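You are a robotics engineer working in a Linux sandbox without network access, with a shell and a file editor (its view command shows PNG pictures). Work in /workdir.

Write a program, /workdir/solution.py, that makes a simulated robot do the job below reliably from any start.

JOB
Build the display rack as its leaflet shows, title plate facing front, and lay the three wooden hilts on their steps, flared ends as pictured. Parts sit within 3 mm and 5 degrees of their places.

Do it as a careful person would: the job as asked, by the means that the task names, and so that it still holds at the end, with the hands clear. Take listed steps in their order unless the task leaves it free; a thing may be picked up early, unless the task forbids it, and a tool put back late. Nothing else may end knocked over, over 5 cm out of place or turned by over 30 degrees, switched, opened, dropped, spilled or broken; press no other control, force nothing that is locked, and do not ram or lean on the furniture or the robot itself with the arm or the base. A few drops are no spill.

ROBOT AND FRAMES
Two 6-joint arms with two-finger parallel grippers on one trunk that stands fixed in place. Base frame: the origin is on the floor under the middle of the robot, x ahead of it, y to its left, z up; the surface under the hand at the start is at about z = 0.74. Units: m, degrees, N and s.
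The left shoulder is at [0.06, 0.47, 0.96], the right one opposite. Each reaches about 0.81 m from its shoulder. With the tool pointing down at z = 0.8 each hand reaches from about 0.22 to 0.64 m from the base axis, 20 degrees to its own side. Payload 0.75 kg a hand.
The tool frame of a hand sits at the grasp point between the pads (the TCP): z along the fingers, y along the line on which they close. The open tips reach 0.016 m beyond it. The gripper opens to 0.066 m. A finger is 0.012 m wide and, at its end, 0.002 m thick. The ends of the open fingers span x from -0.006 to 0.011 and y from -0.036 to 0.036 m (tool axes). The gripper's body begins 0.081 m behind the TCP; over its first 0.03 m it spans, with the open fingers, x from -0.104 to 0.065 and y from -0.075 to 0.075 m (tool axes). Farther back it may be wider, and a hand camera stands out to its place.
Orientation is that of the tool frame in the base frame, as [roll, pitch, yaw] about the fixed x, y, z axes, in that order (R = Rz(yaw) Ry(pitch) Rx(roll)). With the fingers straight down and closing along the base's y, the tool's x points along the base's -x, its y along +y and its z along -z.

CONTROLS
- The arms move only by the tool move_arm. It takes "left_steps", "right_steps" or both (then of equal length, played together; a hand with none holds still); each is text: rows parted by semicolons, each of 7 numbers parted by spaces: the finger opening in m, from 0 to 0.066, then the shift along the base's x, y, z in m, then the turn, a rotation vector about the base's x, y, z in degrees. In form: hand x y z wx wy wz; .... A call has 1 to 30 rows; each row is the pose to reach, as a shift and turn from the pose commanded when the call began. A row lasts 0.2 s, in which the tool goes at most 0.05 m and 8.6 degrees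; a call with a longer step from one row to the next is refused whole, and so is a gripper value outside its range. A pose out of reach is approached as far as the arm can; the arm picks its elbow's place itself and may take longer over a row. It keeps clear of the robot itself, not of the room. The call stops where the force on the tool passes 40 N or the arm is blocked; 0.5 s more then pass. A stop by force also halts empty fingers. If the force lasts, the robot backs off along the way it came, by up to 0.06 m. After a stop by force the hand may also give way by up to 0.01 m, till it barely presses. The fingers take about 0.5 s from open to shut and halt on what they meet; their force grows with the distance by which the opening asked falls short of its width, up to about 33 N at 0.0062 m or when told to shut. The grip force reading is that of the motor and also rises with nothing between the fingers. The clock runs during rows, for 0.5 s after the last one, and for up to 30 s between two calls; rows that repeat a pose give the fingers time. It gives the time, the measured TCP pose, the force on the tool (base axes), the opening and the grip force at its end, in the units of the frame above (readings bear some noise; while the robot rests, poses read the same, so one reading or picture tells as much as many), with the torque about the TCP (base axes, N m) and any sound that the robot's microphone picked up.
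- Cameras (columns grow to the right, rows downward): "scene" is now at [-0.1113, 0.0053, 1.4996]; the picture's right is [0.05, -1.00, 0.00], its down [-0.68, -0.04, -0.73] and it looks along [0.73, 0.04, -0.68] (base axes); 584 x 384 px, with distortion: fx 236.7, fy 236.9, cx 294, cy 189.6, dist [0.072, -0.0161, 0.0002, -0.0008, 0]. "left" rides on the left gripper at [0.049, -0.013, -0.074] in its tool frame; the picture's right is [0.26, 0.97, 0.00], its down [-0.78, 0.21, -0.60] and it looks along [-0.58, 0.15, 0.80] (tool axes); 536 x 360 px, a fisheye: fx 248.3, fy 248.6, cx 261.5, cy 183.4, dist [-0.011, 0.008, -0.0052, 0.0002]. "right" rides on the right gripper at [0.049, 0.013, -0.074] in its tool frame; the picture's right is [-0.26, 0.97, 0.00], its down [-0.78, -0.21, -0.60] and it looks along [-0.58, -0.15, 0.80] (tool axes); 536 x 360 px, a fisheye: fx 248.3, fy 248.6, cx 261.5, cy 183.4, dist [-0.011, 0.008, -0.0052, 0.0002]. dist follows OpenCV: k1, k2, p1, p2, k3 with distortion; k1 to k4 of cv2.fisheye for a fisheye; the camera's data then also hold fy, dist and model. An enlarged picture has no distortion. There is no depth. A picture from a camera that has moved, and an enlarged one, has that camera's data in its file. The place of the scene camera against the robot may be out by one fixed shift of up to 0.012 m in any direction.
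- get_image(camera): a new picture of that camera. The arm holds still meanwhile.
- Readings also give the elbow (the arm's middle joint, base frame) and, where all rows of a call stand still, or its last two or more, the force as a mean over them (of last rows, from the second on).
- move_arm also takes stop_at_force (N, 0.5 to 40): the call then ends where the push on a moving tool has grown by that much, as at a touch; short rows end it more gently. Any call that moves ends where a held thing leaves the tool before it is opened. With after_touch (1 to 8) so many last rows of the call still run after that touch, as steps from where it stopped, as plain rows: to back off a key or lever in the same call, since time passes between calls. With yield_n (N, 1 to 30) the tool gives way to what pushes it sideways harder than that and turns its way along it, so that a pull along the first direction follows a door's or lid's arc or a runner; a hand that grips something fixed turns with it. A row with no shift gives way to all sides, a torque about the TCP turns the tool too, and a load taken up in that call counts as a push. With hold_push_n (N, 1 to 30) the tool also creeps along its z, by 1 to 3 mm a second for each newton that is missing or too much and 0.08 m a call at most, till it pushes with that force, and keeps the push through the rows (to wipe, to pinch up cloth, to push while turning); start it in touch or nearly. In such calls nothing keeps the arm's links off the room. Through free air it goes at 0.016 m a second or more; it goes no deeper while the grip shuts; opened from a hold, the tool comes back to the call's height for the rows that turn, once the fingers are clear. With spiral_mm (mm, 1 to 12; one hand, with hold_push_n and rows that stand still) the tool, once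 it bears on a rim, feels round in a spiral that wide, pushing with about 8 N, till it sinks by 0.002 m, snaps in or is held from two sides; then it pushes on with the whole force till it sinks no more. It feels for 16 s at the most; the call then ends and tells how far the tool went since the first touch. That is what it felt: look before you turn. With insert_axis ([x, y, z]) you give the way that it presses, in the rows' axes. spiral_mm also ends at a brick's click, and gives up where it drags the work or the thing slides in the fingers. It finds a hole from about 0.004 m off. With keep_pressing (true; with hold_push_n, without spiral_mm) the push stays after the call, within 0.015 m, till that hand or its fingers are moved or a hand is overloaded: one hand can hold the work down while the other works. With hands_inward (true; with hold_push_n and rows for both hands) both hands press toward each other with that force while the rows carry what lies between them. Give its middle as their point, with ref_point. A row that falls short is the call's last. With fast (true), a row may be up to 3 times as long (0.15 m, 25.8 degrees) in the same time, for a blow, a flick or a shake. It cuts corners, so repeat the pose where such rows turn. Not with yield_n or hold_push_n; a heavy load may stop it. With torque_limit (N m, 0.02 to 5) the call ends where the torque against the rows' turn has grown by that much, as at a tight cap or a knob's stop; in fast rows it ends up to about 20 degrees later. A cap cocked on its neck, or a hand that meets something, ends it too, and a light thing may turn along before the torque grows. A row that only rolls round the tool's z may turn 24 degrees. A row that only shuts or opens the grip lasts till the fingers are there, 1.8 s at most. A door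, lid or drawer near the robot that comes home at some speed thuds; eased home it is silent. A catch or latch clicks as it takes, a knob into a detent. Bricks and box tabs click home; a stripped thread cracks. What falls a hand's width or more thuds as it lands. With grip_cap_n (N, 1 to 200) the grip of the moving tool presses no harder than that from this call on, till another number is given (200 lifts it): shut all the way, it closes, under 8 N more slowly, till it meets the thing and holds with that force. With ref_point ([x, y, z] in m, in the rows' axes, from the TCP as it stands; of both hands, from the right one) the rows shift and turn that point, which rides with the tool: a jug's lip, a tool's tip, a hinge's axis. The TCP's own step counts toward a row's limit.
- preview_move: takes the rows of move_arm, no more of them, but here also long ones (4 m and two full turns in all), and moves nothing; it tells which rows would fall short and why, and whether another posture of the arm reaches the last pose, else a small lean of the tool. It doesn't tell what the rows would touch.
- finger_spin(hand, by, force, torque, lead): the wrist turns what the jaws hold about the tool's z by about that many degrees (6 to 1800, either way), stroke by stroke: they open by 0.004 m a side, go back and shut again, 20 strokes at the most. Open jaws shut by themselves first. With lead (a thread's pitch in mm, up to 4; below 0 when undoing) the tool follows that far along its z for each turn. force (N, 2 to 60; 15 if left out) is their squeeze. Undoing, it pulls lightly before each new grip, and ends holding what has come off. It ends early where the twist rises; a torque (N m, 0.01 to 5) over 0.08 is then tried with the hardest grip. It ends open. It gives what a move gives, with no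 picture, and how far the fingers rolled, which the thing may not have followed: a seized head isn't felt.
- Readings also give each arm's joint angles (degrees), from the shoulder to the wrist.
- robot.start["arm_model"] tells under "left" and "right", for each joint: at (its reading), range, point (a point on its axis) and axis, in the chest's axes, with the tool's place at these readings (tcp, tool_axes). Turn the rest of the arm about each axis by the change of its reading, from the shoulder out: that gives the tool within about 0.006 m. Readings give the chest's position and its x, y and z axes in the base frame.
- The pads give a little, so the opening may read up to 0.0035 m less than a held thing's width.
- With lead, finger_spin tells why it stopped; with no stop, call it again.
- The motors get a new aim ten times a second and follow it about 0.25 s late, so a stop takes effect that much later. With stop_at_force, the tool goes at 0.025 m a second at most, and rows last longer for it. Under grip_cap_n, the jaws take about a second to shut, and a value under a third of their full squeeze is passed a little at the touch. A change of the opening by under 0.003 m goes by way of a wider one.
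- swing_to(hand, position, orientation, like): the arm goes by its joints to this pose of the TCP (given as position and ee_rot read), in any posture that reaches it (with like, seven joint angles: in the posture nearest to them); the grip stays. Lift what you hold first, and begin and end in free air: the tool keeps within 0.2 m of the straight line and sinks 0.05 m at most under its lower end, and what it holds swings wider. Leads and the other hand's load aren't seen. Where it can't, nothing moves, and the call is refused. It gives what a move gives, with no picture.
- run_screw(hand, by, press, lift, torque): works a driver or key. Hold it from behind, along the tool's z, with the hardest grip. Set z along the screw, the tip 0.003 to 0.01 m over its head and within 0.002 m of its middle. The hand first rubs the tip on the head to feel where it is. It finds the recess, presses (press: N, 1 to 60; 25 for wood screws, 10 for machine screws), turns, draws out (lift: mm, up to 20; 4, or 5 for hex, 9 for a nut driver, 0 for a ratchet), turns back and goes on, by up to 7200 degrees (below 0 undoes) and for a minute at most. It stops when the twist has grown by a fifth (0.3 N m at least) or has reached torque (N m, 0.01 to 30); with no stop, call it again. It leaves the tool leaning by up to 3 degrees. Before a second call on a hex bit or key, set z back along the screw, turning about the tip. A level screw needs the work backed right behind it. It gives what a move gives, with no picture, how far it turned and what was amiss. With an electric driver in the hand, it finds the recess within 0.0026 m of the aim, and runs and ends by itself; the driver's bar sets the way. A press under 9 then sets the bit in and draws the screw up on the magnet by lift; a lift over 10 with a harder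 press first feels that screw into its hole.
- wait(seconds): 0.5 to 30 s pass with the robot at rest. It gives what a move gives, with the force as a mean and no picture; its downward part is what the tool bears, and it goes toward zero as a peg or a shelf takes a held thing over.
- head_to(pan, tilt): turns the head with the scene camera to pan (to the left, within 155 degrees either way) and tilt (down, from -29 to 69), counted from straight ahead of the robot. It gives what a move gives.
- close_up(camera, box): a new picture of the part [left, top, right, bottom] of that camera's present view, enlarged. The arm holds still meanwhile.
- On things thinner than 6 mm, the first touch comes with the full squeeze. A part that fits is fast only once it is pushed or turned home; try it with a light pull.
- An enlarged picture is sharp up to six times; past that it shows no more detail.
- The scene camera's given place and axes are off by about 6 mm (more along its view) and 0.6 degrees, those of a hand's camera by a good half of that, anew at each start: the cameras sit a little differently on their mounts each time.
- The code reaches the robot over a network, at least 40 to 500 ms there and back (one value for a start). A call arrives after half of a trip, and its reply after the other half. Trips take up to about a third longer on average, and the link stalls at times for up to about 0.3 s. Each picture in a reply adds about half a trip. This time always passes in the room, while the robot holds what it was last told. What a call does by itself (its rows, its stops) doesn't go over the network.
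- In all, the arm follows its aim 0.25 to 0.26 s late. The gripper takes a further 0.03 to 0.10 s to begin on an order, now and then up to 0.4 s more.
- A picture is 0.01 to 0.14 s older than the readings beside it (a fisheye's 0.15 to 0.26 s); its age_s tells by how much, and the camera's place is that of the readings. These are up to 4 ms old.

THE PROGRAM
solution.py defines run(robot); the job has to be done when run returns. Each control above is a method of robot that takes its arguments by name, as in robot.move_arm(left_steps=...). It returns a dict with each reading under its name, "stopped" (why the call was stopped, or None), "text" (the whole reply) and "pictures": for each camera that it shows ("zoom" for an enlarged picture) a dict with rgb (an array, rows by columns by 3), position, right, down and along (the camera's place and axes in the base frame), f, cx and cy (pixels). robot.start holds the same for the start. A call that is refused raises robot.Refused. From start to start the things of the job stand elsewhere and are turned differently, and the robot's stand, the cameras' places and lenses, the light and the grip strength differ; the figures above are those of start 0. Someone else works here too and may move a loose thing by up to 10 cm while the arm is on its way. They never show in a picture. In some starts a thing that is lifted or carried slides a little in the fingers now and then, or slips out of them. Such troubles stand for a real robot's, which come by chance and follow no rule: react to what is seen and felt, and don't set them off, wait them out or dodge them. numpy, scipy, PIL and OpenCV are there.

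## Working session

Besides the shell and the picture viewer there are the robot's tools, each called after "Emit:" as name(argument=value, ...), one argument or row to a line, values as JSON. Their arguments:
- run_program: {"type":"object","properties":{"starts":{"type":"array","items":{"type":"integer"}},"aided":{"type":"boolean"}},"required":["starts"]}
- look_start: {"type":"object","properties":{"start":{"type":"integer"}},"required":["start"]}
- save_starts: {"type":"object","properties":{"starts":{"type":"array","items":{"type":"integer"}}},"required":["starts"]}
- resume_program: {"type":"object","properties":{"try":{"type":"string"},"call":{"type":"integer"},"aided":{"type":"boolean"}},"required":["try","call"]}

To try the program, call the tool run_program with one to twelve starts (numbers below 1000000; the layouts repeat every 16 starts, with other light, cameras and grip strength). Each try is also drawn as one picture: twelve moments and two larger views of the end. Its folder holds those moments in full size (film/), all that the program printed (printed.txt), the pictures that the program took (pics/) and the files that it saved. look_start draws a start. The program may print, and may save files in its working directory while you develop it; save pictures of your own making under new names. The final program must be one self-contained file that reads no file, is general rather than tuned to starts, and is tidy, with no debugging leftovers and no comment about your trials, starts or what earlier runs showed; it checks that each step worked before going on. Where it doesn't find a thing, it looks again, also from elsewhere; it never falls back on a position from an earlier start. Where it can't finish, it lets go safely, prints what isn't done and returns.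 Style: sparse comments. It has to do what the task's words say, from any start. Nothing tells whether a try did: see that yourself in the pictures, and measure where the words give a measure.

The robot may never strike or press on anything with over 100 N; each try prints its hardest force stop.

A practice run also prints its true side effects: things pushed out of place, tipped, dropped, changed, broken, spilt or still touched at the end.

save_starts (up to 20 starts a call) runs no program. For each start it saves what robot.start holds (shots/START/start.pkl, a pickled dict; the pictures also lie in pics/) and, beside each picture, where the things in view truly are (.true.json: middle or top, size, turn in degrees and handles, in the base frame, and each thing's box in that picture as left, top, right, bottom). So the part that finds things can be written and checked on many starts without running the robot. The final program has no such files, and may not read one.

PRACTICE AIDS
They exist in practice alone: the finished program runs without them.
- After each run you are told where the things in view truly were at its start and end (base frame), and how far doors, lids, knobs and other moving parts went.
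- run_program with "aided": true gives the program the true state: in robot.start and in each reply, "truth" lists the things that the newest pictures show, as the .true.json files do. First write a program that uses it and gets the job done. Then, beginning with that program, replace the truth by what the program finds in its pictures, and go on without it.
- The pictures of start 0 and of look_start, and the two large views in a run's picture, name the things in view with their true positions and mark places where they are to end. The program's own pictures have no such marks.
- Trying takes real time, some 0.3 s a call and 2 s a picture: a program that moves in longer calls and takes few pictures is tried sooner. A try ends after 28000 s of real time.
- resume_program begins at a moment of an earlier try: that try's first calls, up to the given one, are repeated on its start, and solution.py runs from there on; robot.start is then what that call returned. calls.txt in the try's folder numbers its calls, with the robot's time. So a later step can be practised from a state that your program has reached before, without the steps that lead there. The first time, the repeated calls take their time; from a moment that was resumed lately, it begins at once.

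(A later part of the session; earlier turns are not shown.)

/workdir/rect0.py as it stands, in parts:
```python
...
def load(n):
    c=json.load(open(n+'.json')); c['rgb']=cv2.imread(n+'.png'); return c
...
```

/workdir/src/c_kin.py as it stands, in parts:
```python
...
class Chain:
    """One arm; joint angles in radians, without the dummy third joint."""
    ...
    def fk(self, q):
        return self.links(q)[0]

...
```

Emit:
run_program(
  starts=[1,4,8,10],
  aided=true,
)

```text
start 1: the program crashed; ended at 29 s after 17 calls; force stops 0; side effects: rack upright0 is still touched; picture: runs/013_start1/film.png
truly, at the start (base frame, m): stepped upright middle [0.513, 0.225, 0.805], turned -90.0 degrees; stepped upright middle [0.513, 0.295, 0.805], turned -90.0 degrees; oak tie rail middle [0.615, -0.359, 0.759], turned -44.0 degrees; locking peg middle [0.66, 0.275, 0.782], turned -118.0 degrees; locking peg middle [0.614, 0.29, 0.782], turned -1.0 degrees; hilt saddle middle [0.351, 0.307, 0.767], turned 170.0 degrees; hilt saddle middle [0.307, 0.403, 0.767], turned 70.0 degrees; hilt saddle middle [0.449, 0.425, 0.767], turned -119.0 degrees; hilt saddle middle [0.654, 0.337, 0.767], turned 129.0 degrees; hilt saddle middle [0.302, 0.153, 0.767], turned 149.0 degrees; hilt saddle middle [0.532, 0.411, 0.767], turned -62.0 degrees; brass title plate middle [0.303, 0.01, 0.767], turned -90.0 degrees; cream wooden hilt middle [0.408, -0.3, 0.774], turned -90.0 degrees; red wooden hilt middle [0.483, -0.3, 0.774], turned -90.0 degrees; brown wooden hilt middle [0.333, -0.3, 0.774], turned -90.0 degrees; walnut plinth middle [0.455, 0.01, 0.761], turned -90.0 degrees
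truly, at the end (base frame, m): stepped upright middle [0.512, 0.226, 0.846], turned -90.0 degrees; stepped upright middle [0.513, 0.295, 0.805], turned -90.0 degrees; oak tie rail middle [0.615, -0.359, 0.759], turned -44.0 degrees; locking peg middle [0.66, 0.275, 0.782], turned -118.0 degrees; hilt saddle middle [0.351, 0.307, 0.767], turned 170.0 degrees; hilt saddle middle [0.307, 0.403, 0.767], turned 70.0 degrees; hilt saddle middle [0.449, 0.425, 0.767], turned -119.0 degrees; hilt saddle middle [0.302, 0.153, 0.767], turned 149.0 degrees; hilt saddle middle [0.532, 0.411, 0.767], turned -62.0 degrees; brass title plate middle [0.303, 0.01, 0.767], turned -90.0 degrees; cream wooden hilt middle [0.408, -0.3, 0.774], turned -90.0 degrees; red wooden hilt middle [0.483, -0.3, 0.774], turned -90.0 degrees; brown wooden hilt middle [0.333, -0.3, 0.774], turned -90.0 degrees; walnut plinth middle [0.455, 0.01, 0.761], turned -90.0 degrees; display rack project board middle [0.538, 0.0, 0.756], turned -90.0 degrees; display rack leaflet middle [0.7, 0.0, 0.885], turned -90.0 degrees
scene (np.float64(0.6709109350999065), 631)
look 7  [  0.72 810.  ] cam [21.12 13.77 -9.12  1.14 -2.25  3.18] 1.8s
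look 9  [  0.63 747.  ] cam [-3.1   1.14 -1.81  0.16 -0.03 -0.2 ] upright [  0.41 165.  ] [ 0.18 -2.28  0.13  0.   -0.06  2.37] 0.6s
look 11  [  0.66 753.  ] cam [ 2.32 -2.62  1.56 -0.12  0.19  0.07] upright [  0.68 258.  ] [ 0.12  2.08  0.14 -0.12  0.01 -2.2 ] 0.6s
 at grasp [-0.9  -0.05 -0.14  0.06  0.   -0.07]
 grip 18.2 25.3 [-1.11  0.15 -0.63  0.07  0.06 -0.06] 27.8
look 17  [  0.71 716.  ] cam [-0.06 -1.92  1.38 -0.19 -0.04  0.04] upright [  0.73 250.  ] [ 1.08  0.01  1.29 -0.16 -0.44 -0.16] 0.7s
Traceback (most recent call last):
  File "solution.py", line 1125, in run
    try: body(robot)
         ~~~~^^^^^^^
  File "solution.py", line 1154, in body
    arm.glide(shifted(arm.tool.world,[0,0,0.04]),touching=True); W.look(arm,up.world[:3,3],0,[up]); inspect(up,[-35,0,-10])
                                                                                                    ~~~~~~~^^^^^^^^^^^^^^^^
  File "solution.py", line 1149, in inspect
    W.goto(arm,W.tool_for(arm,T)); c=apply(part.world,np.array(p)*MM)
    ~~~~~~^^^^^^^^^^^^^^^^^^^^^^^
  File "solution.py", line 1110, in goto
    q=arm.solve(T); arm.follow(arm.route(q,s.obstacles(arm),opening),opening=opening)
                               ~~~~~~~~~^^^^^^^^^^^^^^^^^^^^^^^^^^^^
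  File "solution.py", line 1022, in route
    starts, ends = list(ladder(self.q)), list(ladder(goal))
                                         ~~~~^^^^^^^^^^^^^^
  File "solution.py", line 1014, in ladder
    T, near = self.tool_at(q), min(clearance(q), margin)
              ~~~~~~~~~~~~^^^
  File "solution.py", line 832, in tool_at
    return self.camera_at(q) @ self.tool.T
           ~~~~~~~~~~~~~~^^^
  File "solution.py", line 829, in camera_at
    return nudge(nudge(base @ self.chain.fk(q + e[6:12]), e[12:18]) @ self.mount, e[18:])
                                            ~~^~~~~~~~~
TypeError: unsupported operand type(s) for +: 'NoneType' and 'float'

start 4: the program crashed; ended at 70 s after 49 calls; force stops 2, the hardest at 44 N; side effects: rack upright0 is still touched; picture: runs/013_start4/film.png
truly, at the start (base frame, m): stepped upright middle [0.513, 0.175, 0.805], turned -90.0 degrees; stepped upright middle [0.513, 0.245, 0.805], turned -90.0 degrees; oak tie rail middle [0.568, -0.345, 0.769], turned -90.0 degrees; locking peg middle [0.325, 0.379, 0.782], turned 43.0 degrees; locking peg middle [0.632, 0.33, 0.782], turned 30.0 degrees; hilt saddle middle [0.484, 0.364, 0.767], turned -87.0 degrees; hilt saddle middle [0.634, 0.274, 0.767], turned 172.0 degrees; hilt saddle middle [0.403, 0.326, 0.768], turned 27.0 degrees; hilt saddle middle [0.361, 0.298, 0.767], turned -5.0 degrees; hilt saddle middle [0.562, 0.357, 0.767], turned 73.0 degrees; hilt saddle middle [0.285, 0.043, 0.767], turned 178.0 degrees; brass title plate middle [0.303, -0.04, 0.767], turned -90.0 degrees; cream wooden hilt middle [0.408, -0.35, 0.774], turned -90.0 degrees; red wooden hilt middle [0.483, -0.35, 0.774], turned -90.0 degrees; brown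 wooden hilt middle [0.333, -0.35, 0.774], turned -90.0 degrees; walnut plinth middle [0.455, -0.04, 0.761], turned -90.0 degrees
truly, at the end (base frame, m): stepped upright middle [0.465, 0.036, 0.824], turned -90.0 degrees; stepped upright middle [0.513, 0.245, 0.805], turned -90.0 degrees; oak tie rail middle [0.568, -0.345, 0.769], turned -90.0 degrees; locking peg middle [0.325, 0.379, 0.782], turned 43.0 degrees; locking peg middle [0.632, 0.33, 0.782], turned 30.0 degrees; hilt saddle middle [0.484, 0.364, 0.767], turned -87.0 degrees; hilt saddle middle [0.403, 0.326, 0.768], turned 27.0 degrees; hilt saddle middle [0.361, 0.298, 0.767], turned -5.0 degrees; hilt saddle middle [0.285, 0.043, 0.767], turned 178.0 degrees; brass title plate middle [0.303, -0.04, 0.767], turned -90.0 degrees; cream wooden hilt middle [0.408, -0.35, 0.774], turned -90.0 degrees; red wooden hilt middle [0.483, -0.35, 0.774], turned -90.0 degrees; brown wooden hilt middle [0.333, -0.35, 0.774], turned -90.0 degrees; walnut plinth middle [0.455, -0.04, 0.761], turned -90.0 degrees; display rack project board middle [0.538, -0.05, 0.756], turned -90.0 degrees; display rack leaflet middle [0.7, -0.05, 0.885], turned -90.0 degrees
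3 -0.02] upright [  0.72 221.  ] [ 0.35 -0.06 -0.11 -0.12 -0.03  0.04] 0.6s
 at grasp [-0.39 -0.53 -0.28  0.2   0.23 -0.35]
 grip 18.2 33.0 [-0.01 -0.04 -0.38  0.27  0.27 -0.68] 30.7
look 17  [  0.54 734.  ] cam [ 0.17 -1.21  1.09 -0.07 -0.03  0.06] upright [  0.18 221.  ] [ 1.83 -0.25 -0.96  2.24 -1.61  0.81] 0.7s
look 21  [  0.55 547.  ] cam [ 1.06 -1.15 -0.88 -0.03 -0.11  0.03] upright [  0.26 219.  ] [-0.51 -0.39 -0.74 -0.84  4.43 -0.04] 0.6s
TRIAL upright 0 0 0 steps [ 3.24 -3.71 13.26] [ 4.6  -5.22 15.68] pre [ 5.18 -3.36 29.37 -0.96 -1.31 -0.26] mid [ 6.23 -3.98 28.87] end [ 6.23 -3.98 28.87 -1.22 -1.37 -0.23] no
look 28  [  0.53 524.  ] cam [-0.11  0.05 -0.08 -0.04 -0.03  0.01] upright [  0.25 228.  ] [ 4.05 -0.53 -1.59 -0.28 -6.93  1.11] 0.7s
TRIAL upright 0 0.8 0 steps [ 2.99 -0.66  5.42] [ 3.51 -1.05  8.04] pre [ 3.45 -0.41 27.18 -0.84 -0.79 -0.21] mid [ 3.6  -0.86 27.23] end [ 3.6  -0.86 27.23 -0.97 -1.05 -0.44] no
look 37  [  0.58 548.  ] cam [ 0.08 -0.34 -0.32 -0.07 -0.03  0.01] upright [  0.35 232.  ] [-1.12 -1.26 -3.51 -1.19 -4.6   0.  ] 0.7s
TRIAL upright 0 -0.8 0 steps [-1.74 -0.19  0.68] [-1.13 -1.87 -3.11] pre [-1.86 -0.33 13.85 -0.17  0.16 -0.18] mid [-1.57  0.28 13.54] end [-1.57  0.28 13.54  0.01  0.17  0.14] no
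look 44  [  0.77 617.  ] cam [-0.07 -0.24 -0.05 -0.01  0.08 -0.01] upright [  0.81 255.  ] [ 2.79 -0.58  1.71 -1.67 -2.08 -1.41] 0.5s
TRIAL upright 0 1.5 0 steps [-4.8   3.79 -7.04] [-0.28 -0.74 -4.45] pre [ 0.06  0.27 14.46 -0.2  -0.18  0.04] mid [ 0.34  0.29 14.31] end [ 0.34  0.29 14.31 -0.49 -0.03 -0.01] no
Traceback (most recent call last):
  File "solution.py", line 1125, in run
    try: body(robot)
         ~~~~^^^^^^^
  File "solution.py", line 1157, in body
    if not trials(W,arm,goal,15,W.plinth,[(0,0,0),(0,0.8,0),(0,-0.8,0),(0,1.5,0),(0,-1.5,0),(1.5,0,0),(-1.5,0,0)]): return
           ~~~~~~^^^^^^^^^^^^^^^^^^^^^^^^^^^^^^^^^^^^^^^^^^^^^^^^^^^^^^^^^^^^^^^^^^^^^^^^^^^^^^^^^^^^^^^^^^^^^^^^^
  File "solution.py", line 1133, in trials
    arm.glide(W.tool_for(arm,up(depth+12)))
    ~~~~~~~~~^^^^^^^^^^^^^^^^^^^^^^^^^^^^^^
  File "solution.py", line 985, in glide
    raise Trouble("the %s arm can't get there in a straight line" % self.name)
<run_path>.Trouble: the left arm can't get there in a straight line

start 8: the program ran to its end; ended at 201 s after 157 calls; force stops 0; side effects: none; picture: runs/013_start8/film.png
truly, at the start (base frame, m): stepped upright middle [0.513, 0.275, 0.805], turned -90.0 degrees; stepped upright middle [0.513, 0.345, 0.805], turned -90.0 degrees; oak tie rail middle [0.568, -0.245, 0.769], turned -90.0 degrees; locking peg middle [0.353, 0.385, 0.782], turned 81.0 degrees; locking peg middle [0.259, 0.285, 0.77], turned -48.0 degrees; hilt saddle middle [0.361, 0.303, 0.767], turned -89.0 degrees; hilt saddle middle [0.371, 0.445, 0.767], turned 85.0 degrees; hilt saddle middle [0.287, 0.459, 0.767], turned -29.0 degrees; hilt saddle middle [0.324, 0.183, 0.767], turned 86.0 degrees; hilt saddle middle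 [0.665, 0.331, 0.767], turned -14.0 degrees; hilt saddle middle [0.501, 0.389, 0.767], turned 175.0 degrees; brass title plate middle [0.303, 0.06, 0.767], turned -90.0 degrees; cream wooden hilt middle [0.408, -0.25, 0.774], turned -90.0 degrees; red wooden hilt middle [0.483, -0.25, 0.774], turned -90.0 degrees; brown wooden hilt middle [0.333, -0.25, 0.774], turned -90.0 degrees; walnut plinth middle [0.456, 0.06, 0.761], turned -90.0 degrees
truly, at the end (base frame, m): stepped upright middle [0.467, 0.13, 0.808], turned -90.0 degrees; stepped upright middle [0.513, 0.345, 0.805], turned -90.0 degrees; oak tie rail middle [0.568, -0.245, 0.769], turned -90.0 degrees; locking peg middle [0.353, 0.385, 0.782], turned 81.0 degrees; locking peg middle [0.259, 0.285, 0.77], turned -48.0 degrees; hilt saddle middle [0.361, 0.303, 0.767], turned -89.0 degrees; hilt saddle middle [0.467, 0.13, 0.835], turned 91.0 degrees; hilt saddle middle [0.287, 0.459, 0.767], turned -29.0 degrees; hilt saddle middle [0.324, 0.183, 0.767], turned 86.0 degrees; hilt saddle middle [0.665, 0.331, 0.767], turned -14.0 degrees; hilt saddle middle [0.501, 0.389, 0.767], turned 175.0 degrees; brass title plate middle [0.303, 0.06, 0.767], turned -90.0 degrees; cream wooden hilt middle [0.408, -0.25, 0.774], turned -90.0 degrees; red wooden hilt middle [0.483, -0.25, 0.774], turned -90.0 degrees; brown wooden hilt middle [0.333, -0.25, 0.774], turned -90.0 degrees; walnut plinth middle [0.455, 0.06, 0.761], turned -90.0 degrees
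24] end [-0.23 -2.36 10.24 -0.59 -0.02  0.32] no
look 111  [  0.73 597.  ] cam [ 0.04 -0.02 -0.28  0.01 -0.03 -0.04] saddle [ 0.68 78.  ] [-0.04 -0.07  0.1  -0.16  0.06 -0.18] upright [  0.85 107.  ] [-0.27 -0.2  -0.15  0.   -0.15  0.03] 0.4s
TRIAL saddle 0 -0.7 0 steps [-0.05 -0.17 -0.25] [-1.8  -0.42 -0.88] pre [ 1.39  0.17 12.08 -0.   -0.07 -0.09] mid [ 0.39 -0.82  6.49] end [ 0.84 -2.06 -0.11 -0.03 -0.12  0.19] OK
look 119  [  0.75 601.  ] cam [-0.22  0.28 -0.52 -0.08 -0.09 -0.01] saddle [ 0.73 88.  ] [-0.41 -0.24  0.32 -0.35  0.45  0.19] upright [  0.85 109.  ] [-0.07  0.08  0.12  0.02  0.1  -0.1 ] 0.6s
TRIAL saddle 0 1.3 0 steps [-0.06 -0.13  0.02] [-1.21 -1.04 -0.82] pre [ 1.03  1.73 11.42 -0.16 -0.14  0.28] mid [ 1.29  1.35 11.18] end [ 1.29  1.35 11.18 -0.03 -0.32 -0.43] no
look 126  [  0.72 590.  ] cam [ 0.51 -0.31  0.48 -0.04  0.    0.03] saddle [ 0.58 82.  ] [-1.51 -0.3   1.17  0.49  1.28  0.43] upright [  0.85 100.  ] [-0.17 -0.07  0.18 -0.08  0.08 -0.06] 0.7s
TRIAL saddle 0 -1.3 0 steps [-2.24  0.84 -2.58] [ 1.52 -1.8   9.77] pre [-0.73 -3.31 11.57 -0.18 -0.    0.33] mid [ 0.91 -3.85 11.54] end [ 0.91 -3.85 11.54 -0.39 -0.53 -0.29] no
look 133  [  0.72 586.  ] cam [-0.1  -0.16 -0.05 -0.04 -0.02  0.01] saddle [ 0.59 90.  ] [ 0.71 -0.22 -0.41 -1.34  0.7   0.1 ] upright [  0.81 112.  ] [0.13 0.17 0.01 0.17 0.01 0.07] 0.6s
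TRIAL saddle 1.2 0 0 steps [-0.46 -1.74 -0.19] [-1.28  0.65  0.12] pre [ 2.14  1.54 12.37  0.2  -0.16  0.1 ] mid [ 2.51 -0.21 10.99] end [ 2.51 -0.21 10.99 -0.16 -0.46  0.15] no
look 140  [  0.73 584.  ] cam [-0.11  0.19  0.33 -0.13 -0.15 -0.07] saddle [ 0.72 86.  ] [ 0.94  0.61 -0.74  0.75 -0.94 -0.74] upright [ 0.83 98.  ] [ 0.26 -0.11  0.03 -0.11  0.07 -0.02] 0.6s
TRIAL saddle -1.2 0 0 steps [-1.35  0.94 -2.46] [ 0.15 -0.2   0.11] pre [-0.42 -0.52 13.09 -0.3   0.2   0.25] mid [0.22 1.13 6.25] end [ 0.22 -0.44 -0.26 -0.08 -0.93 -0.46] OK
look 148  [  0.74 588.  ] cam [ 0.35 -0.45 -0.17  0.04  0.07  0.08] saddle [ 0.74 86.  ] [ 0.28  0.25 -0.29  0.51 -0.13 -0.13] upright [ 0.84 98.  ] [-0.37  0.07 -0.08 -0.14 -0.14 -0.11] 0.6s
TRIAL saddle 0 0 0 steps [2.36 0.45 0.68] [-1.39 -2.38 -0.04] pre [-1.01  1.05 10.02  0.04  0.19  0.05] mid [0.54 0.8  7.69] end [ 0.49 -0.08 -1.03 -0.21 -0.19 -0.07] OK
look 157  [   0.69 1158.  ] cam [-0.18  0.27  0.11  0.16  0.04  0.05] saddle [  0.56 222.  ] [-0.14  0.19  0.96  2.08  0.21  1.59] upright [  0.75 375.  ] [0.03 0.24 0.02 0.15 0.18 0.12] 0.9s
saddle [ 0.13  0.04 -0.09  1.72 -0.16  1.41]

start 10: the program crashed; ended at 30 s after 17 calls; force stops 0; side effects: rack upright0 is still touched; picture: runs/013_start10/film.png
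truly, at the start (base frame, m): stepped upright middle [0.513, 0.225, 0.805], turned -90.0 degrees; stepped upright middle [0.513, 0.295, 0.805], turned -90.0 degrees; oak tie rail middle [0.628, -0.357, 0.759], turned -56.0 degrees; locking peg middle [0.341, 0.237, 0.782], turned 10.0 degrees; locking peg middle [0.604, 0.396, 0.782], turned 126.0 degrees; hilt saddle middle [0.282, 0.139, 0.767], turned 39.0 degrees; hilt saddle middle [0.425, 0.456, 0.755], turned 110.0 degrees; hilt saddle middle [0.282, 0.429, 0.767], turned 21.0 degrees; hilt saddle middle [0.439, 0.378, 0.767], turned 16.0 degrees; hilt saddle middle [0.3, 0.194, 0.768], turned 157.0 degrees; hilt saddle middle [0.283, 0.28, 0.768], turned -33.0 degrees; brass title plate middle [0.303, 0.01, 0.767], turned -90.0 degrees; cream wooden hilt middle [0.408, -0.3, 0.774], turned -90.0 degrees; red wooden hilt middle [0.483, -0.3, 0.774], turned -90.0 degrees; brown wooden hilt middle [0.333, -0.3, 0.774], turned -90.0 degrees; walnut plinth middle [0.456, 0.01, 0.761], turned -90.0 degrees
truly, at the end (base frame, m): stepped upright middle [0.513, 0.224, 0.848], turned -90.0 degrees; stepped upright middle [0.513, 0.295, 0.805], turned -90.0 degrees; oak tie rail middle [0.628, -0.357, 0.759], turned -56.0 degrees; locking peg middle [0.341, 0.237, 0.782], turned 10.0 degrees; locking peg middle [0.604, 0.396, 0.782], turned 126.0 degrees; hilt saddle middle [0.282, 0.139, 0.767], turned 39.0 degrees; hilt saddle middle [0.425, 0.456, 0.755], turned 110.0 degrees; hilt saddle middle [0.282, 0.429, 0.767], turned 21.0 degrees; hilt saddle middle [0.439, 0.378, 0.767], turned 16.0 degrees; hilt saddle middle [0.3, 0.194, 0.768], turned 157.0 degrees; hilt saddle middle [0.283, 0.28, 0.768],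 turned -33.0 degrees; brass title plate middle [0.303, 0.01, 0.767], turned -90.0 degrees; cream wooden hilt middle [0.408, -0.3, 0.774], turned -90.0 degrees; red wooden hilt middle [0.483, -0.3, 0.774], turned -90.0 degrees; brown wooden hilt middle [0.333, -0.3, 0.774], turned -90.0 degrees; walnut plinth middle [0.456, 0.01, 0.761], turned -90.0 degrees
scene (np.float64(0.6144043325522959), 631)
look 7  [  0.68 762.  ] cam [12.35  6.81 -4.12  4.11  3.   -3.21] 1.4s
look 9  [  0.72 660.  ] cam [-1.53  0.04 -0.32 -0.2   0.27 -0.36] upright [  0.84 170.  ] [ 0.1   0.23 -0.03 -0.02 -0.04 -0.05] 0.5s
look 11  [  0.69 615.  ] cam [ 1.09 -0.98  0.61  0.09  0.12  0.17] upright [  0.76 215.  ] [ 0.24 -0.17  0.06 -0.06 -0.14  0.05] 0.5s
 at grasp [-0.54  0.63 -1.15 -0.05  0.13  0.02]
 grip 18.4 28.2 [ 0.78  2.71 -0.92 -0.17  0.36  0.13] 28.1
look 17  [  0.55 702.  ] cam [-0.73 -0.41  1.53 -0.18 -0.15 -0.08] upright [  0.27 244.  ] [-1.25 -2.3   1.8  -2.03 -0.2   3.16] 0.6s
Traceback (most recent call last):
  File "solution.py", line 1125, in run
    try: body(robot)
         ~~~~^^^^^^^
  File "solution.py", line 1154, in body
    arm.glide(shifted(arm.tool.world,[0,0,0.04]),touching=True); W.look(arm,up.world[:3,3],0,[up]); inspect(up,[-35,0,-10])
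                                                                                                    ~~~~~~~^^^^^^^^^^^^^^^^
  File "solution.py", line 1149, in inspect
    W.goto(arm,W.tool_for(arm,T)); c=apply(part.world,np.array(p)*MM)
    ~~~~~~^^^^^^^^^^^^^^^^^^^^^^^
  File "solution.py", line 1110, in goto
    q=arm.solve(T); arm.follow(arm.route(q,s.obstacles(arm),opening),opening=opening)
                               ~~~~~~~~~^^^^^^^^^^^^^^^^^^^^^^^^^^^^
  File "solution.py", line 1022, in route
    starts, ends = list(ladder(self.q)), list(ladder(goal))
                                         ~~~~^^^^^^^^^^^^^^
  File "solution.py", line 1014, in ladder
    T, near = self.tool_at(q), min(clearance(q), margin)
              ~~~~~~~~~~~~^^^
  File "solution.py", line 832, in tool_at
    return self.camera_at(q) @ self.tool.T
           ~~~~~~~~~~~~~~^^^
  File "solution.py", line 829, in camera_at
    return nudge(nudge(base @ self.chain.fk(q + e[6:12]), e[12:18]) @ self.mount, e[18:])
                                            ~~^~~~~~~~~
TypeError: unsupported operand type(s) for +: 'NoneType' and 'float'
```

```bash
cd /workdir && cat runs/013_start8/printed.txt | cut -c1-220 && head -20 runs/013_start4/printed.txt | cut -c1-200
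```

```text
scene (np.float64(0.6040933249394502), 628)
look 7  [  0.72 844.  ] cam [-1.8   4.45 -3.08  3.03  0.8  -6.08] 1.9s
look 9  [  0.73 693.  ] cam [-0.71  0.14  0.38  0.05  0.   -0.26] upright [  0.78 163.  ] [ 0.24  0.11 -0.03 -0.   -0.   -0.  ] 0.5s
look 11  [  0.68 697.  ] cam [ 0.56 -0.55  0.19  0.07  0.05  0.03] upright [  0.75 218.  ] [ 0.17 -0.07 -0.05 -0.16 -0.01  0.03] 0.5s
 at grasp [-1.61  1.8  -1.88  0.21  0.31 -0.02]
 grip 18.0 33.2 [-0.67  1.24 -1.64  0.01  0.13  0.03] 30.3
look 17  [  0.73 702.  ] cam [ 0.1  -0.2   0.09 -0.19 -0.07  0.  ] upright [  0.75 249.  ] [ 0.97 -0.73  1.92 -1.56  0.05  0.01] 0.7s
look 21  [  0.74 545.  ] cam [ 1.17  0.13  0.17 -0.   -0.15 -0.01] upright [  0.77 249.  ] [-0.11 -0.17  0.07 -0.13  0.18 -0.17] 0.6s
TRIAL upright 0 0 0 steps [1.18 1.42 0.39] [ 0.06  0.75 -0.57] pre [-0.51  0.56 16.35  0.12  0.18  0.07] mid [ 0.5  -0.41 11.63] end [ 1.05 -0.84  0.44 -0.31 -0.55 -0.31] OK
look 29  [  0.74 552.  ] cam [ 0.27 -0.09  0.1  -0.04 -0.08 -0.01] upright [  0.76 244.  ] [-0.38  0.22  0.08  0.52  0.64 -0.24] 0.6s
TRIAL upright 0 0.8 0 steps [ 0.07  0.7  -1.8 ] [-0.74  1.03 -0.23] pre [ 0.52 -0.4  17.21 -0.4  -0.26  0.11] mid [-0.59  0.4  12.  ] end [-0.27 -0.1   0.61  0.12 -0.17 -0.23] OK
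look 37  [  0.75 542.  ] cam [ 0.01  0.04 -0.15 -0.03 -0.05  0.01] upright [  0.78 241.  ] [-0.11  0.14  0.04  0.2   0.2  -0.07] 0.6s
TRIAL upright 0 -0.8 0 steps [ 0.64 -1.   -0.15] [-0.54 -0.59 -0.91] pre [-0.26  0.36 15.8   0.21  0.18 -0.06] mid [ 0.95 -0.93 15.7 ] end [ 0.95 -0.93 15.7  -0.2  -0.12  0.13] no
look 44  [  0.75 540.  ] cam [-0.26 -0.17 -0.43 -0.   -0.07  0.01] upright [  0.77 238.  ] [-0.15  0.14  0.03  0.22  0.25 -0.06] 0.5s
TRIAL upright 0 1.5 0 steps [-0.88  0.67  0.57] [ 0.34  1.34 -1.62] pre [ 0.03  2.08 15.67  0.08 -0.18 -0.14] mid [ 0.71 -0.81 15.14] end [ 0.71 -0.81 15.14 -0.22 -0.1  -0.05] no
look 51  [  0.75 542.  ] cam [ 0.07  0.39  0.09 -0.04 -0.01 -0.03] upright [  0.76 241.  ] [-0.18  0.13  0.05  0.22  0.29  0.04] 0.6s
TRIAL upright 0 -1.5 0 steps [-0.12 -0.05 -0.36] [-1.08 -0.09 -1.63] pre [-0.32 -0.82 16.73  0.07  0.25 -0.61] mid [-0.56 -0.39  9.66] end [-0.01 -0.22  1.14  0.76 -0.1  -0.54] OK
look 59  [  0.75 531.  ] cam [ 0.07 -0.08  0.17 -0.04 -0.04  0.02] upright [  0.77 241.  ] [-0.05  0.01  0.    0.02  0.09 -0.  ] 0.6s
TRIAL upright 1.5 0 0 steps [-2.45 -0.86 -0.36] [-0.64  0.15 -0.15] pre [ 3.03  0.67 16.32  0.02 -0.22 -0.2 ] mid [ 3.78  0.53 15.34] end [ 3.78  0.53 15.34  0.02 -0.53  0.04] no
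look 66  [  0.74 539.  ] cam [ 0.32 -0.02  0.13 -0.06  0.02  0.04] upright [  0.76 241.  ] [0.   0.02 0.01 0.02 0.01 0.02] 0.6s
TRIAL upright -1.5 0 0 steps [-1.89  0.25 -2.07] [-0.33  1.74 -0.59] pre [-0.28  1.01 15.98  0.18  0.   -0.11] mid [ 1.21 -1.   15.98] end [ 1.21 -1.   15.98 -0.03 -0.66 -0.17] no
look 73  [  0.74 533.  ] cam [-0.15 -0.02 -0.12  0.03 -0.03 -0.03] upright [  0.76 240.  ] [-0.11  0.01  0.04  0.03  0.15 -0.03] 0.6s
TRIAL upright 0 0 0 steps [ 0.93  0.8  -1.12] [ 0.36 -1.03  1.35] pre [-0.42 -0.47 16.86  0.11  0.18 -0.15] mid [-0.3  -0.07 11.26] end [ 0.36 -0.12  0.81 -0.23 -0.11 -0.14] OK
look 82  [   0.73 1008.  ] cam [-0.22 -0.18  0.08  0.13  0.01  0.07] upright [  0.78 431.  ] [-0.01  0.71 -0.45  0.26  0.08  0.43] 0.4s
upright [ 0.77  0.57  0.37  0.03 -0.04  0.23]
saddle 0.010097557311545779 [-0.08  0.39  0.01]
look 84  [  0.72 544.  ] cam [-0.98 -0.45 -0.67 -0.17  0.14  0.06] saddle [ 0.77 67.  ] [ 0.42 -0.23  0.11  0.   -0.02  0.35] 0.4s
look 86  [  0.7 433. ] cam [-0.11 -0.17  0.23  0.09  0.08  0.05] saddle [ 0.76 85.  ] [-0.06  0.12  0.39 -0.08 -0.09 -0.13] 0.4s
 at grasp [ 0.66 -0.73  1.79  0.2  -0.23 -0.21]
 grip 15.0 33.1 [ 0.43 -0.57  1.41  0.19 -0.05 -0.02] 121.8
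look 92  [  0.69 462.  ] cam [-0.08 -0.13 -0.2  -0.12 -0.06 -0.05] saddle [ 0.74 78.  ] [-0.71  0.08 -1.43 -0.58  0.06  0.04] 0.3s
look 96  [  0.74 604.  ] cam [ 0.45 -0.77 -0.74 -0.06 -0.04  0.02] saddle [ 0.76 89.  ] [ 0.32  0.13 -0.4  -0.19 -0.16 -0.41] upright [  0.82 101.  ] [-0.12 -0.04 -0.04  0.02 -0.09  0.02] 0.4s
TRIAL saddle 0 0 0 steps [ 1.13 -0.29  1.04] [ 0.5  -0.24  0.85] pre [-0.58  1.22  9.49  0.63  0.31 -0.5 ] mid [ 0.35 -2.43  8.29] end [ 0.35 -2.58 -0.35 -0.18 -0.41  0.04] OK
look 104  [  0.73 594.  ] cam [-0.13  0.22  0.11 -0.08 -0.06  0.03] saddle [ 0.68 78.  ] [ 0.02 -0.17 -0.09 -0.39 -0.01 -0.16] upright [  0.85 104.  ] [-0.02  0.05 -0.1  -0.06 -0.05 -0.16] 0.4s
TRIAL saddle 0 0.7 0 steps [ 0.37 -0.03  0.42] [-0.86  0.54 -0.79] pre [ 1.06  0.63 12.07  0.21 -0.09  0.08] mid [-0.23 -2.36 10.24] end [-0.23 -2.36 10.24 -0.59 -0.02  0.32] no
look 111  [  0.73 597.  ] cam [ 0.04 -0.02 -0.28  0.01 -0.03 -0.04] saddle [ 0.68 78.  ] [-0.04 -0.07  0.1  -0.16  0.06 -0.18] upright [  0.85 107.  ] [-0.27 -0.2  -0.15  0.   -0.15  0.03] 0.4s
TRIAL saddle 0 -0.7 0 steps [-0.05 -0.17 -0.25] [-1.8  -0.42 -0.88] pre [ 1.39  0.17 12.08 -0.   -0.07 -0.09] mid [ 0.39 -0.82  6.49] end [ 0.84 -2.06 -0.11 -0.03 -0.12  0.19] OK
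look 119  [  0.75 601.  ] cam [-0.22  0.28 -0.52 -0.08 -0.09 -0.01] saddle [ 0.73 88.  ] [-0.41 -0.24  0.32 -0.35  0.45  0.19] upright [  0.85 109.  ] [-0.07  0.08  0.12  0.02  0.1  -0.1 ] 0.6s
TRIAL saddle 0 1.3 0 steps [-0.06 -0.13  0.02] [-1.21 -1.04 -0.82] pre [ 1.03  1.73 11.42 -0.16 -0.14  0.28] mid [ 1.29  1.35 11.18] end [ 1.29  1.35 11.18 -0.03 -0.32 -0.43] no
look 126  [  0.72 590.  ] cam [ 0.51 -0.31  0.48 -0.04  0.    0.03] saddle [ 0.58 82.  ] [-1.51 -0.3   1.17  0.49  1.28  0.43] upright [  0.85 100.  ] [-0.17 -0.07  0.18 -0.08  0.08 -0.06] 0.7s
TRIAL saddle 0 -1.3 0 steps [-2.24  0.84 -2.58] [ 1.52 -1.8   9.77] pre [-0.73 -3.31 11.57 -0.18 -0.    0.33] mid [ 0.91 -3.85 11.54] end [ 0.91 -3.85 11.54 -0.39 -0.53 -0.29] no
look 133  [  0.72 586.  ] cam [-0.1  -0.16 -0.05 -0.04 -0.02  0.01] saddle [ 0.59 90.  ] [ 0.71 -0.22 -0.41 -1.34  0.7   0.1 ] upright [  0.81 112.  ] [0.13 0.17 0.01 0.17 0.01 0.07] 0.6s
TRIAL saddle 1.2 0 0 steps [-0.46 -1.74 -0.19] [-1.28  0.65  0.12] pre [ 2.14  1.54 12.37  0.2  -0.16  0.1 ] mid [ 2.51 -0.21 10.99] end [ 2.51 -0.21 10.99 -0.16 -0.46  0.15] no
look 140  [  0.73 584.  ] cam [-0.11  0.19  0.33 -0.13 -0.15 -0.07] saddle [ 0.72 86.  ] [ 0.94  0.61 -0.74  0.75 -0.94 -0.74] upright [ 0.83 98.  ] [ 0.26 -0.11  0.03 -0.11  0.07 -0.02] 0.6s
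TRIAL saddle -1.2 0 0 steps [-1.35  0.94 -2.46] [ 0.15 -0.2   0.11] pre [-0.42 -0.52 13.09 -0.3   0.2   0.25] mid [0.22 1.13 6.25] end [ 0.22 -0.44 -0.26 -0.08 -0.93 -0.46] OK
look 148  [  0.74 588.  ] cam [ 0.35 -0.45 -0.17  0.04  0.07  0.08] saddle [ 0.74 86.  ] [ 0.28  0.25 -0.29  0.51 -0.13 -0.13] upright [ 0.84 98.  ] [-0.37  0.07 -0.08 -0.14 -0.14 -0.11] 0.6s
TRIAL saddle 0 0 0 steps [2.36 0.45 0.68] [-1.39 -2.38 -0.04] pre [-1.01  1.05 10.02  0.04  0.19  0.05] mid [0.54 0.8  7.69] end [ 0.49 -0.08 -1.03 -0.21 -0.19 -0.07] OK
look 157  [   0.69 1158.  ] cam [-0.18  0.27  0.11  0.16  0.04  0.05] saddle [  0.56 222.  ] [-0.14  0.19  0.96  2.08  0.21  1.59] upright [  0.75 375.  ] [0.03 0.24 0.02 0.15 0.18 0.12] 0.9s
saddle [ 0.13  0.04 -0.09  1.72 -0.16  1.41]
scene (np.float64(0.6098915839507884), 555)
look 7  [  0.74 799.  ] cam [ 3.44 12.03  3.01  2.7  -0.05 -0.85] 2.2s
look 9  [  0.76 700.  ] cam [-2.05 -0.49 -0.12  0.15  0.05 -0.1 ] upright [  0.84 165.  ] [ 0.08  0.23 -0.04 -0.02 -0.03 -0.04] 0.6s
look 11  [  0.69 700.  ] cam [-0.24  0.88  0.18 -0.09 -0.13 -0.02] upright [  0.72 221.  ] [ 0.35 -0.06 -0.11 -0.12 -0.03  0.04] 0.6s
 at grasp [-0.39 -0.53 -0.28  0.2   0.23 -0.35]
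 grip 18.2 33.0 [-0.01 -0.04 -0.38  0.27  0.27 -0.68] 30.7
look 17  [  0.54 734.  ] cam [ 0.17 -1.21  1.09 -0.07 -0.03  0.06] upright [  0.18 221.  ] [ 1.83 -0.25 -0.96  2.24 -1.61  0.81] 0.7s
look 21  [  0.55 547.  ] cam [ 1.06 -1.15 -0.88 -0.03 -0.11  0.03] upright [  0.26 219.  ] [-0.51 -0.39 -0.74 -0.84  4.43 -0.04] 0.6s
TRIAL upright 0 0 0 steps [ 3.24 -3.71 13.26] [ 4.6  -5.22 15.68] pre [ 5.18 -3.36 29.37 -0.96 -1.31 -0.26] mid [ 6.23 -3.98 28.87] end [ 6.23 -3.98 28.87 -1.22 -1.37 -0.23] no
look 28  [  0.53 524.  ] cam [-0.11  0.05 -0.08 -0.04 -0.03  0.01] upright [  0.25 228.  ] [ 4.05 -0.53 -1.59 -0.28 -6.93  1.11] 0.7s
TRIAL upright 0 0.8 0 steps [ 2.99 -0.66  5.42] [ 3.51 -1.05  8.04] pre [ 3.45 -0.41 27.18 -0.84 -0.79 -0.21] mid [ 3.6  -0.86 27.23] end [ 3.6  -0.86 27.23 -0.97 -1.05 -0.44] no
look 37  [  0.58 548.  ] cam [ 0.08 -0.34 -0.32 -0.07 -0.03  0.01] upright [  0.35 232.  ] [-1.12 -1.26 -3.51 -1.19 -4.6   0.  ] 0.7s
TRIAL upright 0 -0.8 0 steps [-1.74 -0.19  0.68] [-1.13 -1.87 -3.11] pre [-1.86 -0.33 13.85 -0.17  0.16 -0.18] mid [-1.57  0.28 13.54] end [-1.57  0.28 13.54  0.01  0.17  0.14] no
look 44  [  0.77 617.  ] cam [-0.07 -0.24 -0.05 -0.01  0.08 -0.01] upright [  0.81 255.  ] [ 2.79 -0.58  1.71 -1.67 -2.08 -1.41] 0.5s
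TRIAL upright 0 1.5 0 steps [-4.8   3.79 -7.04] [-0.28 -0.74 -4.45] pre [ 0.06  0.27 14.46 -0.2  -0.18  0.04] mid [ 0.34  0.29 14.31] end [ 0.34  0.29 14.31 -0.49 -0.03 -0.01] no
Traceback (most recent call last):
```

```bash
cd /workdir && cat > tmp/fl.py <<'E'
import pickle,sys
from dev import *
np.set_printoptions(precision=2,suppress=True,linewidth=220)
L=pickle.load(open(sys.argv[1]+'/log.pkl','rb'))
st=pickle.load(open('shots/0/start.pkl','rb'))
ch=Chain(st['arm_model']['left'],st['chest position'])
n=0
last=None
for e in L:
    if e[0] not in('follow','look'):
        n+=1; last=e
    if e[0]=='follow' and e[1]=='left' and int(sys.argv[2])<=n<=int(sys.argv[3]):
        d=e[2]; D=np.degrees
        rows=last[1].get('left_steps','').count(';')+1
        print(n,rows,'T' if d['touching'] else ' ','dq',D(d['q']-d['q0']),'want-q',D(d['want']-d['q']),'aim-q',D(d['aim']-d['q']),'way',d['way'].astype(int),'xyz',(ch.fk(d['q'])-ch.fk(d['want']))[:3,3]*1000)
E
./py tmp/fl.py runs/013_start8 20 75
```

```text
20 2   dq [-0.03  1.35  0.79 -0.66 -2.28  0.51] want-q [-0.03 -0.29  0.41  0.26 -0.06 -0.  ] aim-q [-0.34 -0.71  0.17 -0.12 -0.42  0.33] way [-1  1  1 -1 -1  1] xyz [ 1.47 -0.77 -0.33]
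22 1   dq [-0.03  0.2   0.44 -0.15 -0.5   0.76] want-q [ 0.19  0.1  -0.12  0.05  0.09 -0.12] aim-q [ 0.23 -0.61  0.06 -0.08 -0.32  0.21] way [ 1  1  1 -1 -1  1] xyz [1.12 1.5  0.41]
23 1   dq [ 0.13  0.42  0.04 -0.05 -0.24  0.13] want-q [ 0.05 -0.06 -0.    0.03 -0.07 -0.13] aim-q [ 0.28 -0.67  0.06 -0.05 -0.39  0.07] way [ 1  1  1 -1 -1  1] xyz [ 0.14  0.73 -0.57]
24 1   dq [ 0.03  0.19  0.07  0.04 -0.17 -0.06] want-q [ 0.02 -0.03  0.05 -0.07 -0.23  0.03] aim-q [ 0.3  -0.7   0.11 -0.15 -0.62  0.11] way [ 1  1  1 -1 -1  1] xyz [-0.34  0.52 -0.16]
25 4 T dq [ 0.05  0.37  0.36 -0.32 -1.11  0.14] want-q [-0.03  0.09 -0.06  0.11  0.17  0.12] aim-q [ 0.27 -0.61  0.05 -0.03 -0.45  0.22] way [ 1  1  1 -1 -1  1] xyz [ 0.32 -0.42  0.65]
26 6 T dq [ 0.    0.83  0.88 -0.45 -2.1   0.63] want-q [-0.01  0.63 -0.3   0.07  0.13  0.01] aim-q [ 0.29 -0.07 -0.17 -0.07 -0.49  0.12] way [ 1  1  1 -1 -1  1] xyz [ 0.25 -0.23  4.48]
27 3 T dq [ 0.04 -2.92 -1.35  0.7   3.78 -1.53] want-q [-0.03  0.2  -0.04  0.04  0.19  0.26] aim-q [ 0.27 -2.21 -1.1  -0.02 -0.1   0.11] way [ 1 -1 -1  1  1 -1] xyz [ 0.42 -0.83  1.85]
28 1   dq [-0.08  0.64 -0.42  0.47  0.45  0.01] want-q [-0.07  0.01  0.31 -0.24 -0.01  0.3 ] aim-q [-0.25 -0.69 -0.75 -0.29 -0.29  0.4 ] way [-1  1 -1  1  1  1] xyz [ 0.25 -2.09  1.52]
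30 1   dq [-0.11 -0.01  1.84 -0.6  -2.38  0.84] want-q [ 0.08  0.03 -0.44  0.02  0.57  0.27] aim-q [-0.17 -0.66 -0.02 -0.37 -0.06  0.67] way [-1  1  1 -1 -1  1] xyz [-0.01  0.71 -1.83]
31 1   dq [ 0.09  0.37 -0.43 -0.07  0.65  0.57] want-q [-0.01 -0.09  0.16  0.02 -0.5  -0.19] aim-q [ 0.35 -0.75 -0.76 -0.35 -0.46  0.49] way [ 1  1 -1 -1  1  1] xyz [-0.47  0.89 -0.22]
32 1   dq [ 0.   -0.04  0.49 -0.03 -1.3   0.15] want-q [-0.01  0.17 -0.21 -0.01  0.47 -0.23] aim-q [ 0.34 -0.58 -0.16 -0.38 -0.08 -0.17] way [ 1  1  1 -1 -1 -1] xyz [ 0.25 -0.91  0.69]
33 4 T dq [ 0.1   0.47  0.22 -0.28 -0.32 -0.02] want-q [-0.12  0.2  -0.18  0.13  0.07  0.02] aim-q [ 0.23 -0.39 -0.34 -0.25 -0.   -0.15] way [ 1  1  1 -1 -1 -1] xyz [-0.7  -0.46  1.02]
34 6 T dq [ 0.05  1.2   0.19 -0.38 -1.28  0.53] want-q [-0.06  0.31  0.4  -0.04 -0.74  0.16] aim-q [ 0.29 -0.28  0.25 -0.41 -0.81  0.56] way [ 1  1  1 -1 -1  1] xyz [ 0.37 -0.52  4.65]
35 3 T dq [ 0.06 -2.81 -1.23  0.59  3.79 -1.43] want-q [-0.05  0.09 -0.13  0.17  0.16  0.13] aim-q [ 0.31 -2.22 -0.98 -0.14  0.17 -0.05] way [ 1 -1 -1  1  1 -1] xyz [-0.   -0.11  0.31]
36 1   dq [-0.03  0.35  0.03  0.26 -0.27  0.2 ] want-q [-0.08  0.24 -0.27  0.06  0.09  0.12] aim-q [-0.25 -0.35 -1.12 -0.24  0.01  0.52] way [-1  1 -1  1 -1  1] xyz [-0.86 -0.01  0.88]
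38 1   dq [-0.05  0.65  0.01 -0.11 -0.86  0.8 ] want-q [-0.06 -0.2   0.33  0.1  -0.12 -0.43] aim-q [-0.31 -0.55 -0.11 -0.14 -0.11  0.09] way [-1  1  1  1 -1  1] xyz [ 0.58 -0.93 -0.12]
39 1   dq [ 0.02  0.07  0.65 -0.02 -0.79 -0.28] want-q [-0.08 -0.01 -0.18  0.05  0.27 -0.03] aim-q [-0.4  -0.56 -0.28 -0.09  0.16 -0.58] way [-1  1  1  1 -1 -1] xyz [-0.61 -0.58 -0.91]
40 1   dq [-0.15  0.28 -0.07  0.02  0.12 -0.12] want-q [ 0.07 -0.07  0.01 -0.03 -0.19  0.19] aim-q [-0.33 -0.62 -1.14 -0.12 -0.03  0.27] way [-1  1 -1  1 -1  1] xyz [-0.08  1.02 -0.71]
41 3 T dq [-0.02 -0.01  0.08 -0.03 -0.52  0.32] want-q [ 0.08  0.43  0.18 -0.14 -0.37  0.1 ] aim-q [ 0.33 -0.19 -0.1  -0.31 -0.4   0.38] way [ 1  1  1 -1 -1  1] xyz [0.87 0.08 4.71]
42 2 T dq [ 0.04 -1.51 -1.05  0.34  2.09 -0.8 ] want-q [-0.04  0.19  0.29  0.04 -0.07  0.15] aim-q [ 0.2  -2.3  -0.88 -0.05 -0.02 -0.35] way [ 1 -1 -1  1  1 -1] xyz [ 1.07 -1.37  3.35]
43 1   dq [-0.07  0.3   0.53 -0.   -0.5   0.06] want-q [-0.07 -0.07  0.52 -0.09 -0.17  0.04] aim-q [-0.4  -0.68  0.23 -0.27 -0.2   0.31] way [-1  1  1 -1 -1  1] xyz [ 0.91 -2.1   1.95]
45 1   dq [-0.08  0.03  1.16  0.03 -1.09  0.  ] want-q [ 0.07  0.07  0.06 -0.31 -0.34  0.37] aim-q [-0.33 -0.62  0.29 -0.58 -0.55  0.68] way [-1  1  1 -1 -1  1] xyz [-0.6   0.68  0.51]
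46 1   dq [-0.01  0.51  0.19 -0.51 -0.69  0.69] want-q [ 0.08 -0.18  0.01  0.13 -0.05 -0.19] aim-q [ 0.37 -0.8   0.3  -0.45 -0.6   0.5 ] way [ 1  1  1 -1 -1  1] xyz [ 0.43  1.21 -1.59]
47 1   dq [ 0.11 -0.01  0.43 -0.2  -0.71 -0.01] want-q [-0.03  0.05 -0.31  0.26  0.32 -0.07] aim-q [ 0.34 -0.75 -0.   -0.04 -0.28 -0.38] way [ 1  1  1  1 -1 -1] xyz [-0.12  0.44 -0.78]
48 3 T dq [ 0.06  0.39 -0.63  0.32  0.08 -0.01] want-q [-0.09  0.17  0.56 -0.2  -0.48  0.17] aim-q [ 0.25 -0.59 -0.63 -0.24 -0.76  0.64] way [ 1  1 -1  1 -1  1] xyz [ 0.62 -2.11  4.13]
49 2 T dq [ 0.08 -1.64 -1.38  0.42  2.55 -0.87] want-q [-0.08  0.26  0.6  -0.02 -0.45  0.19] aim-q [ 0.26 -2.31 -0.6  -0.07 -0.55 -0.18] way [ 1 -1 -1  1  1 -1] xyz [ 1.27 -1.96  5.48]
50 1   dq [ 0.01  0.52  0.33 -0.03 -0.5   0.41] want-q [ 0.07  0.25  0.17 -0.16 -0.07  0.09] aim-q [ 0.41 -0.5   0.15 -0.51 -0.35  0.55] way [ 1  1  1 -1 -1  1] xyz [ 0.91 -0.57  3.06]
52 1   dq [ 0.16  0.41  0.86 -0.43 -1.33  0.36] want-q [-0.05  0.02 -0.12  0.14  0.15 -0.05] aim-q [ 0.35 -0.49  0.04 -0.37 -0.21  0.5 ] way [ 1  1  1 -1 -1  1] xyz [-0.2  -0.12 -0.32]
53 1   dq [ 0.04  0.42  0.08  0.02 -0.24  0.51] want-q [-0.09 -0.14 -0.06  0.05 -0.02 -0.44] aim-q [-0.41 -0.63 -0.02  0.08 -0.22  0.06] way [-1  1  1  1 -1  1] xyz [-0.96 -0.1  -1.63]
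54 1   dq [-0.23  0.01  0.09  0.33 -0.28 -1.28] want-q [ 0.13  0.07 -0.04 -0.35 -0.07  0.95] aim-q [-0.28 -0.56 -0.06 -0.27 -0.29  0.12] way [-1  1  1  1 -1 -1] xyz [-0.13  0.62  0.16]
55 4 T dq [ 0.14  0.82 -0.03 -0.55 -0.35  0.69] want-q [-0.02 -0.25  0.23  0.05 -0.43  0.5 ] aim-q [ 0.43 -0.81  0.17 -0.65 -0.72  0.95] way [ 1  1  1 -1 -1  1] xyz [-0.29  0.69 -1.32]
56 5 T dq [ 0.13  0.8   0.39 -0.79 -1.18  0.69] want-q [-0.14  0.5   0.09  0.42 -0.54 -0.08] aim-q [ 0.31 -0.06  0.05 -0.28 -0.82  0.36] way [ 1  1  1 -1 -1  1] xyz [ 0.34 -0.08  5.3 ]
57 3 T dq [ 0.14 -3.09 -1.67  0.99  3.76 -1.31] want-q [-0.12  0.4   0.35 -0.19  0.1  -0.04] aim-q [ 0.32 -2.13 -1.   -0.47  0.05  0.08] way [ 1 -1 -1  1  1 -1] xyz [ 0.9  -3.39  5.54]
58 1   dq [-0.54  0.55  0.69  0.11 -1.08  0.01] want-q [0.02 0.05 0.09 0.21 0.09 0.15] aim-q [-0.26 -0.51  0.02 -0.07 -0.2   0.59] way [-1  1  1  1 -1  1] xyz [ 1.15 -0.19  1.17]
60 1   dq [ 0.33  0.39  0.43  0.05 -0.44  0.75] want-q [-0.26  0.06 -0.16  0.04 -0.14 -0.43] aim-q [ 0.19 -0.45 -0.14 -0.02 -0.34  0.16] way [ 1  1  1  1 -1  1] xyz [-2.31 -0.89 -0.36]
61 1   dq [-0.24  0.27  0.1  -0.   -0.55 -0.31] want-q [-0.02  0.05 -0.12 -0.04  0.01  0.01] aim-q [-0.38 -0.39 -0.26 -0.06 -0.33 -0.25] way [-1  1  1  1 -1 -1] xyz [-0.58  0.15 -0.16]
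62 1   dq [-0.13  0.29  0.05 -0.29 -0.58 -0.06] want-q [ 0.11 -0.01 -0.06  0.18  0.27  0.18] aim-q [-0.27 -0.41 -0.32 -0.27 -0.06  0.34] way [-1  1  1 -1 -1  1] xyz [ 1.33  0.59 -0.14]
63 4 T dq [ 0.07  0.09  0.09 -0.41 -0.3   0.59] want-q [ 0.04  0.4   0.08  0.44 -0.15 -0.17] aim-q [ 0.34 -0.01 -0.17  0.18 -0.21  0.17] way [ 1  1  1 -1 -1  1] xyz [1.88 0.44 4.48]
64 2 T dq [ 0.04 -1.49 -1.33  0.5   2.25 -0.99] want-q [-0.04  0.11  0.56 -0.08 -0.19  0.28] aim-q [ 0.26 -2.29 -1.05 -0.03 -0.07  0.1 ] way [ 1 -1 -1  1  1 -1] xyz [ 1.56 -2.17  3.98]
65 1   dq [ 0.34 -0.02  1.69  0.2  -0.89  0.74] want-q [-0.1   0.07 -0.28  0.05  0.31 -0.26] aim-q [ 0.2  -0.33 -0.54  0.1   0.25  0.08] way [ 1  1  1  1 -1  1] xyz [-0.89 -0.53 -0.61]
67 1   dq [-0.05  0.55  0.15  0.11 -0.35 -0.12] want-q [-0.08 -0.14 -0.12 -0.12 -0.1  -0.11] aim-q [-0.45 -0.47 -0.66 -0.02  0.15 -0.39] way [-1  1  1  1 -1 -1] xyz [-1.6   0.2  -2.11]
68 1   dq [-0.2   0.16  0.04 -0.12 -0.23 -0.08] want-q [ 0.12 -0.03 -0.02 -0.08 -0.27  0.1 ] aim-q [-0.33 -0.51 -0.67 -0.42 -0.12 -0.3 ] way [-1  1  1 -1 -1 -1] xyz [-0.08  1.63 -0.61]
69 1   dq [-0.01  0.35 -0.09 -0.22 -0.49 -0.04] want-q [ 0.13 -0.16  0.18  0.08 -0.1   0.24] aim-q [ 0.41 -0.67 -0.47 -0.34 -0.23  0.28] way [ 1  1  1 -1 -1  1] xyz [ 1.24  0.86 -0.49]
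70 4 T dq [ 0.19  0.03  0.08 -0.56 -0.63  0.55] want-q [-0.06  0.32  0.34  0.48 -0.19 -0.06] aim-q [ 0.35 -0.35 -0.12  0.15 -0.41  0.21] way [ 1  1  1 -1 -1  1] xyz [ 2.19 -1.08  5.13]
71 2 T dq [ 0.09 -1.89 -1.28  0.4   2.01 -0.73] want-q [-0.09  0.56  0.54  0.02 -0.03  0.04] aim-q [ 0.32 -2.14 -1.11  0.03 -0.17 -0.26] way [ 1 -1 -1  1  1 -1] xyz [ 2.26 -3.38  8.32]
72 2   dq [-0.28  0.78  0.51  0.61 -0.28 -0.58] want-q [ 0.01  0.18  0.02 -0.05  0.31  0.35] aim-q [-0.27 -0.49 -0.46 -0.03  0.17  0.05] way [-1  1  1  1  1 -1] xyz [ 0.84 -1.22  1.86]
74 1   dq [-0.03  0.68  0.32 -0.43 -0.49  0.91] want-q [ 0.06 -0.18  0.08  0.21  0.   -0.32] aim-q [-0.21 -0.67 -0.37 -0.19  0.09  0.3 ] way [-1  1  1 -1 -1  1] xyz [ 0.9   0.72 -1.07]
75 1   dq [ 0.05  0.04  0.02  0.29 -0.28  0.09] want-q [ 0.01  0.04  0.21 -0.16 -0.12 -0.28] aim-q [ 0.42 -0.63 -0.16 -0.11 -0.04 -0.36] way [ 1  1  1  1 -1 -1] xyz [ 0.34 -0.76  1.33]
```

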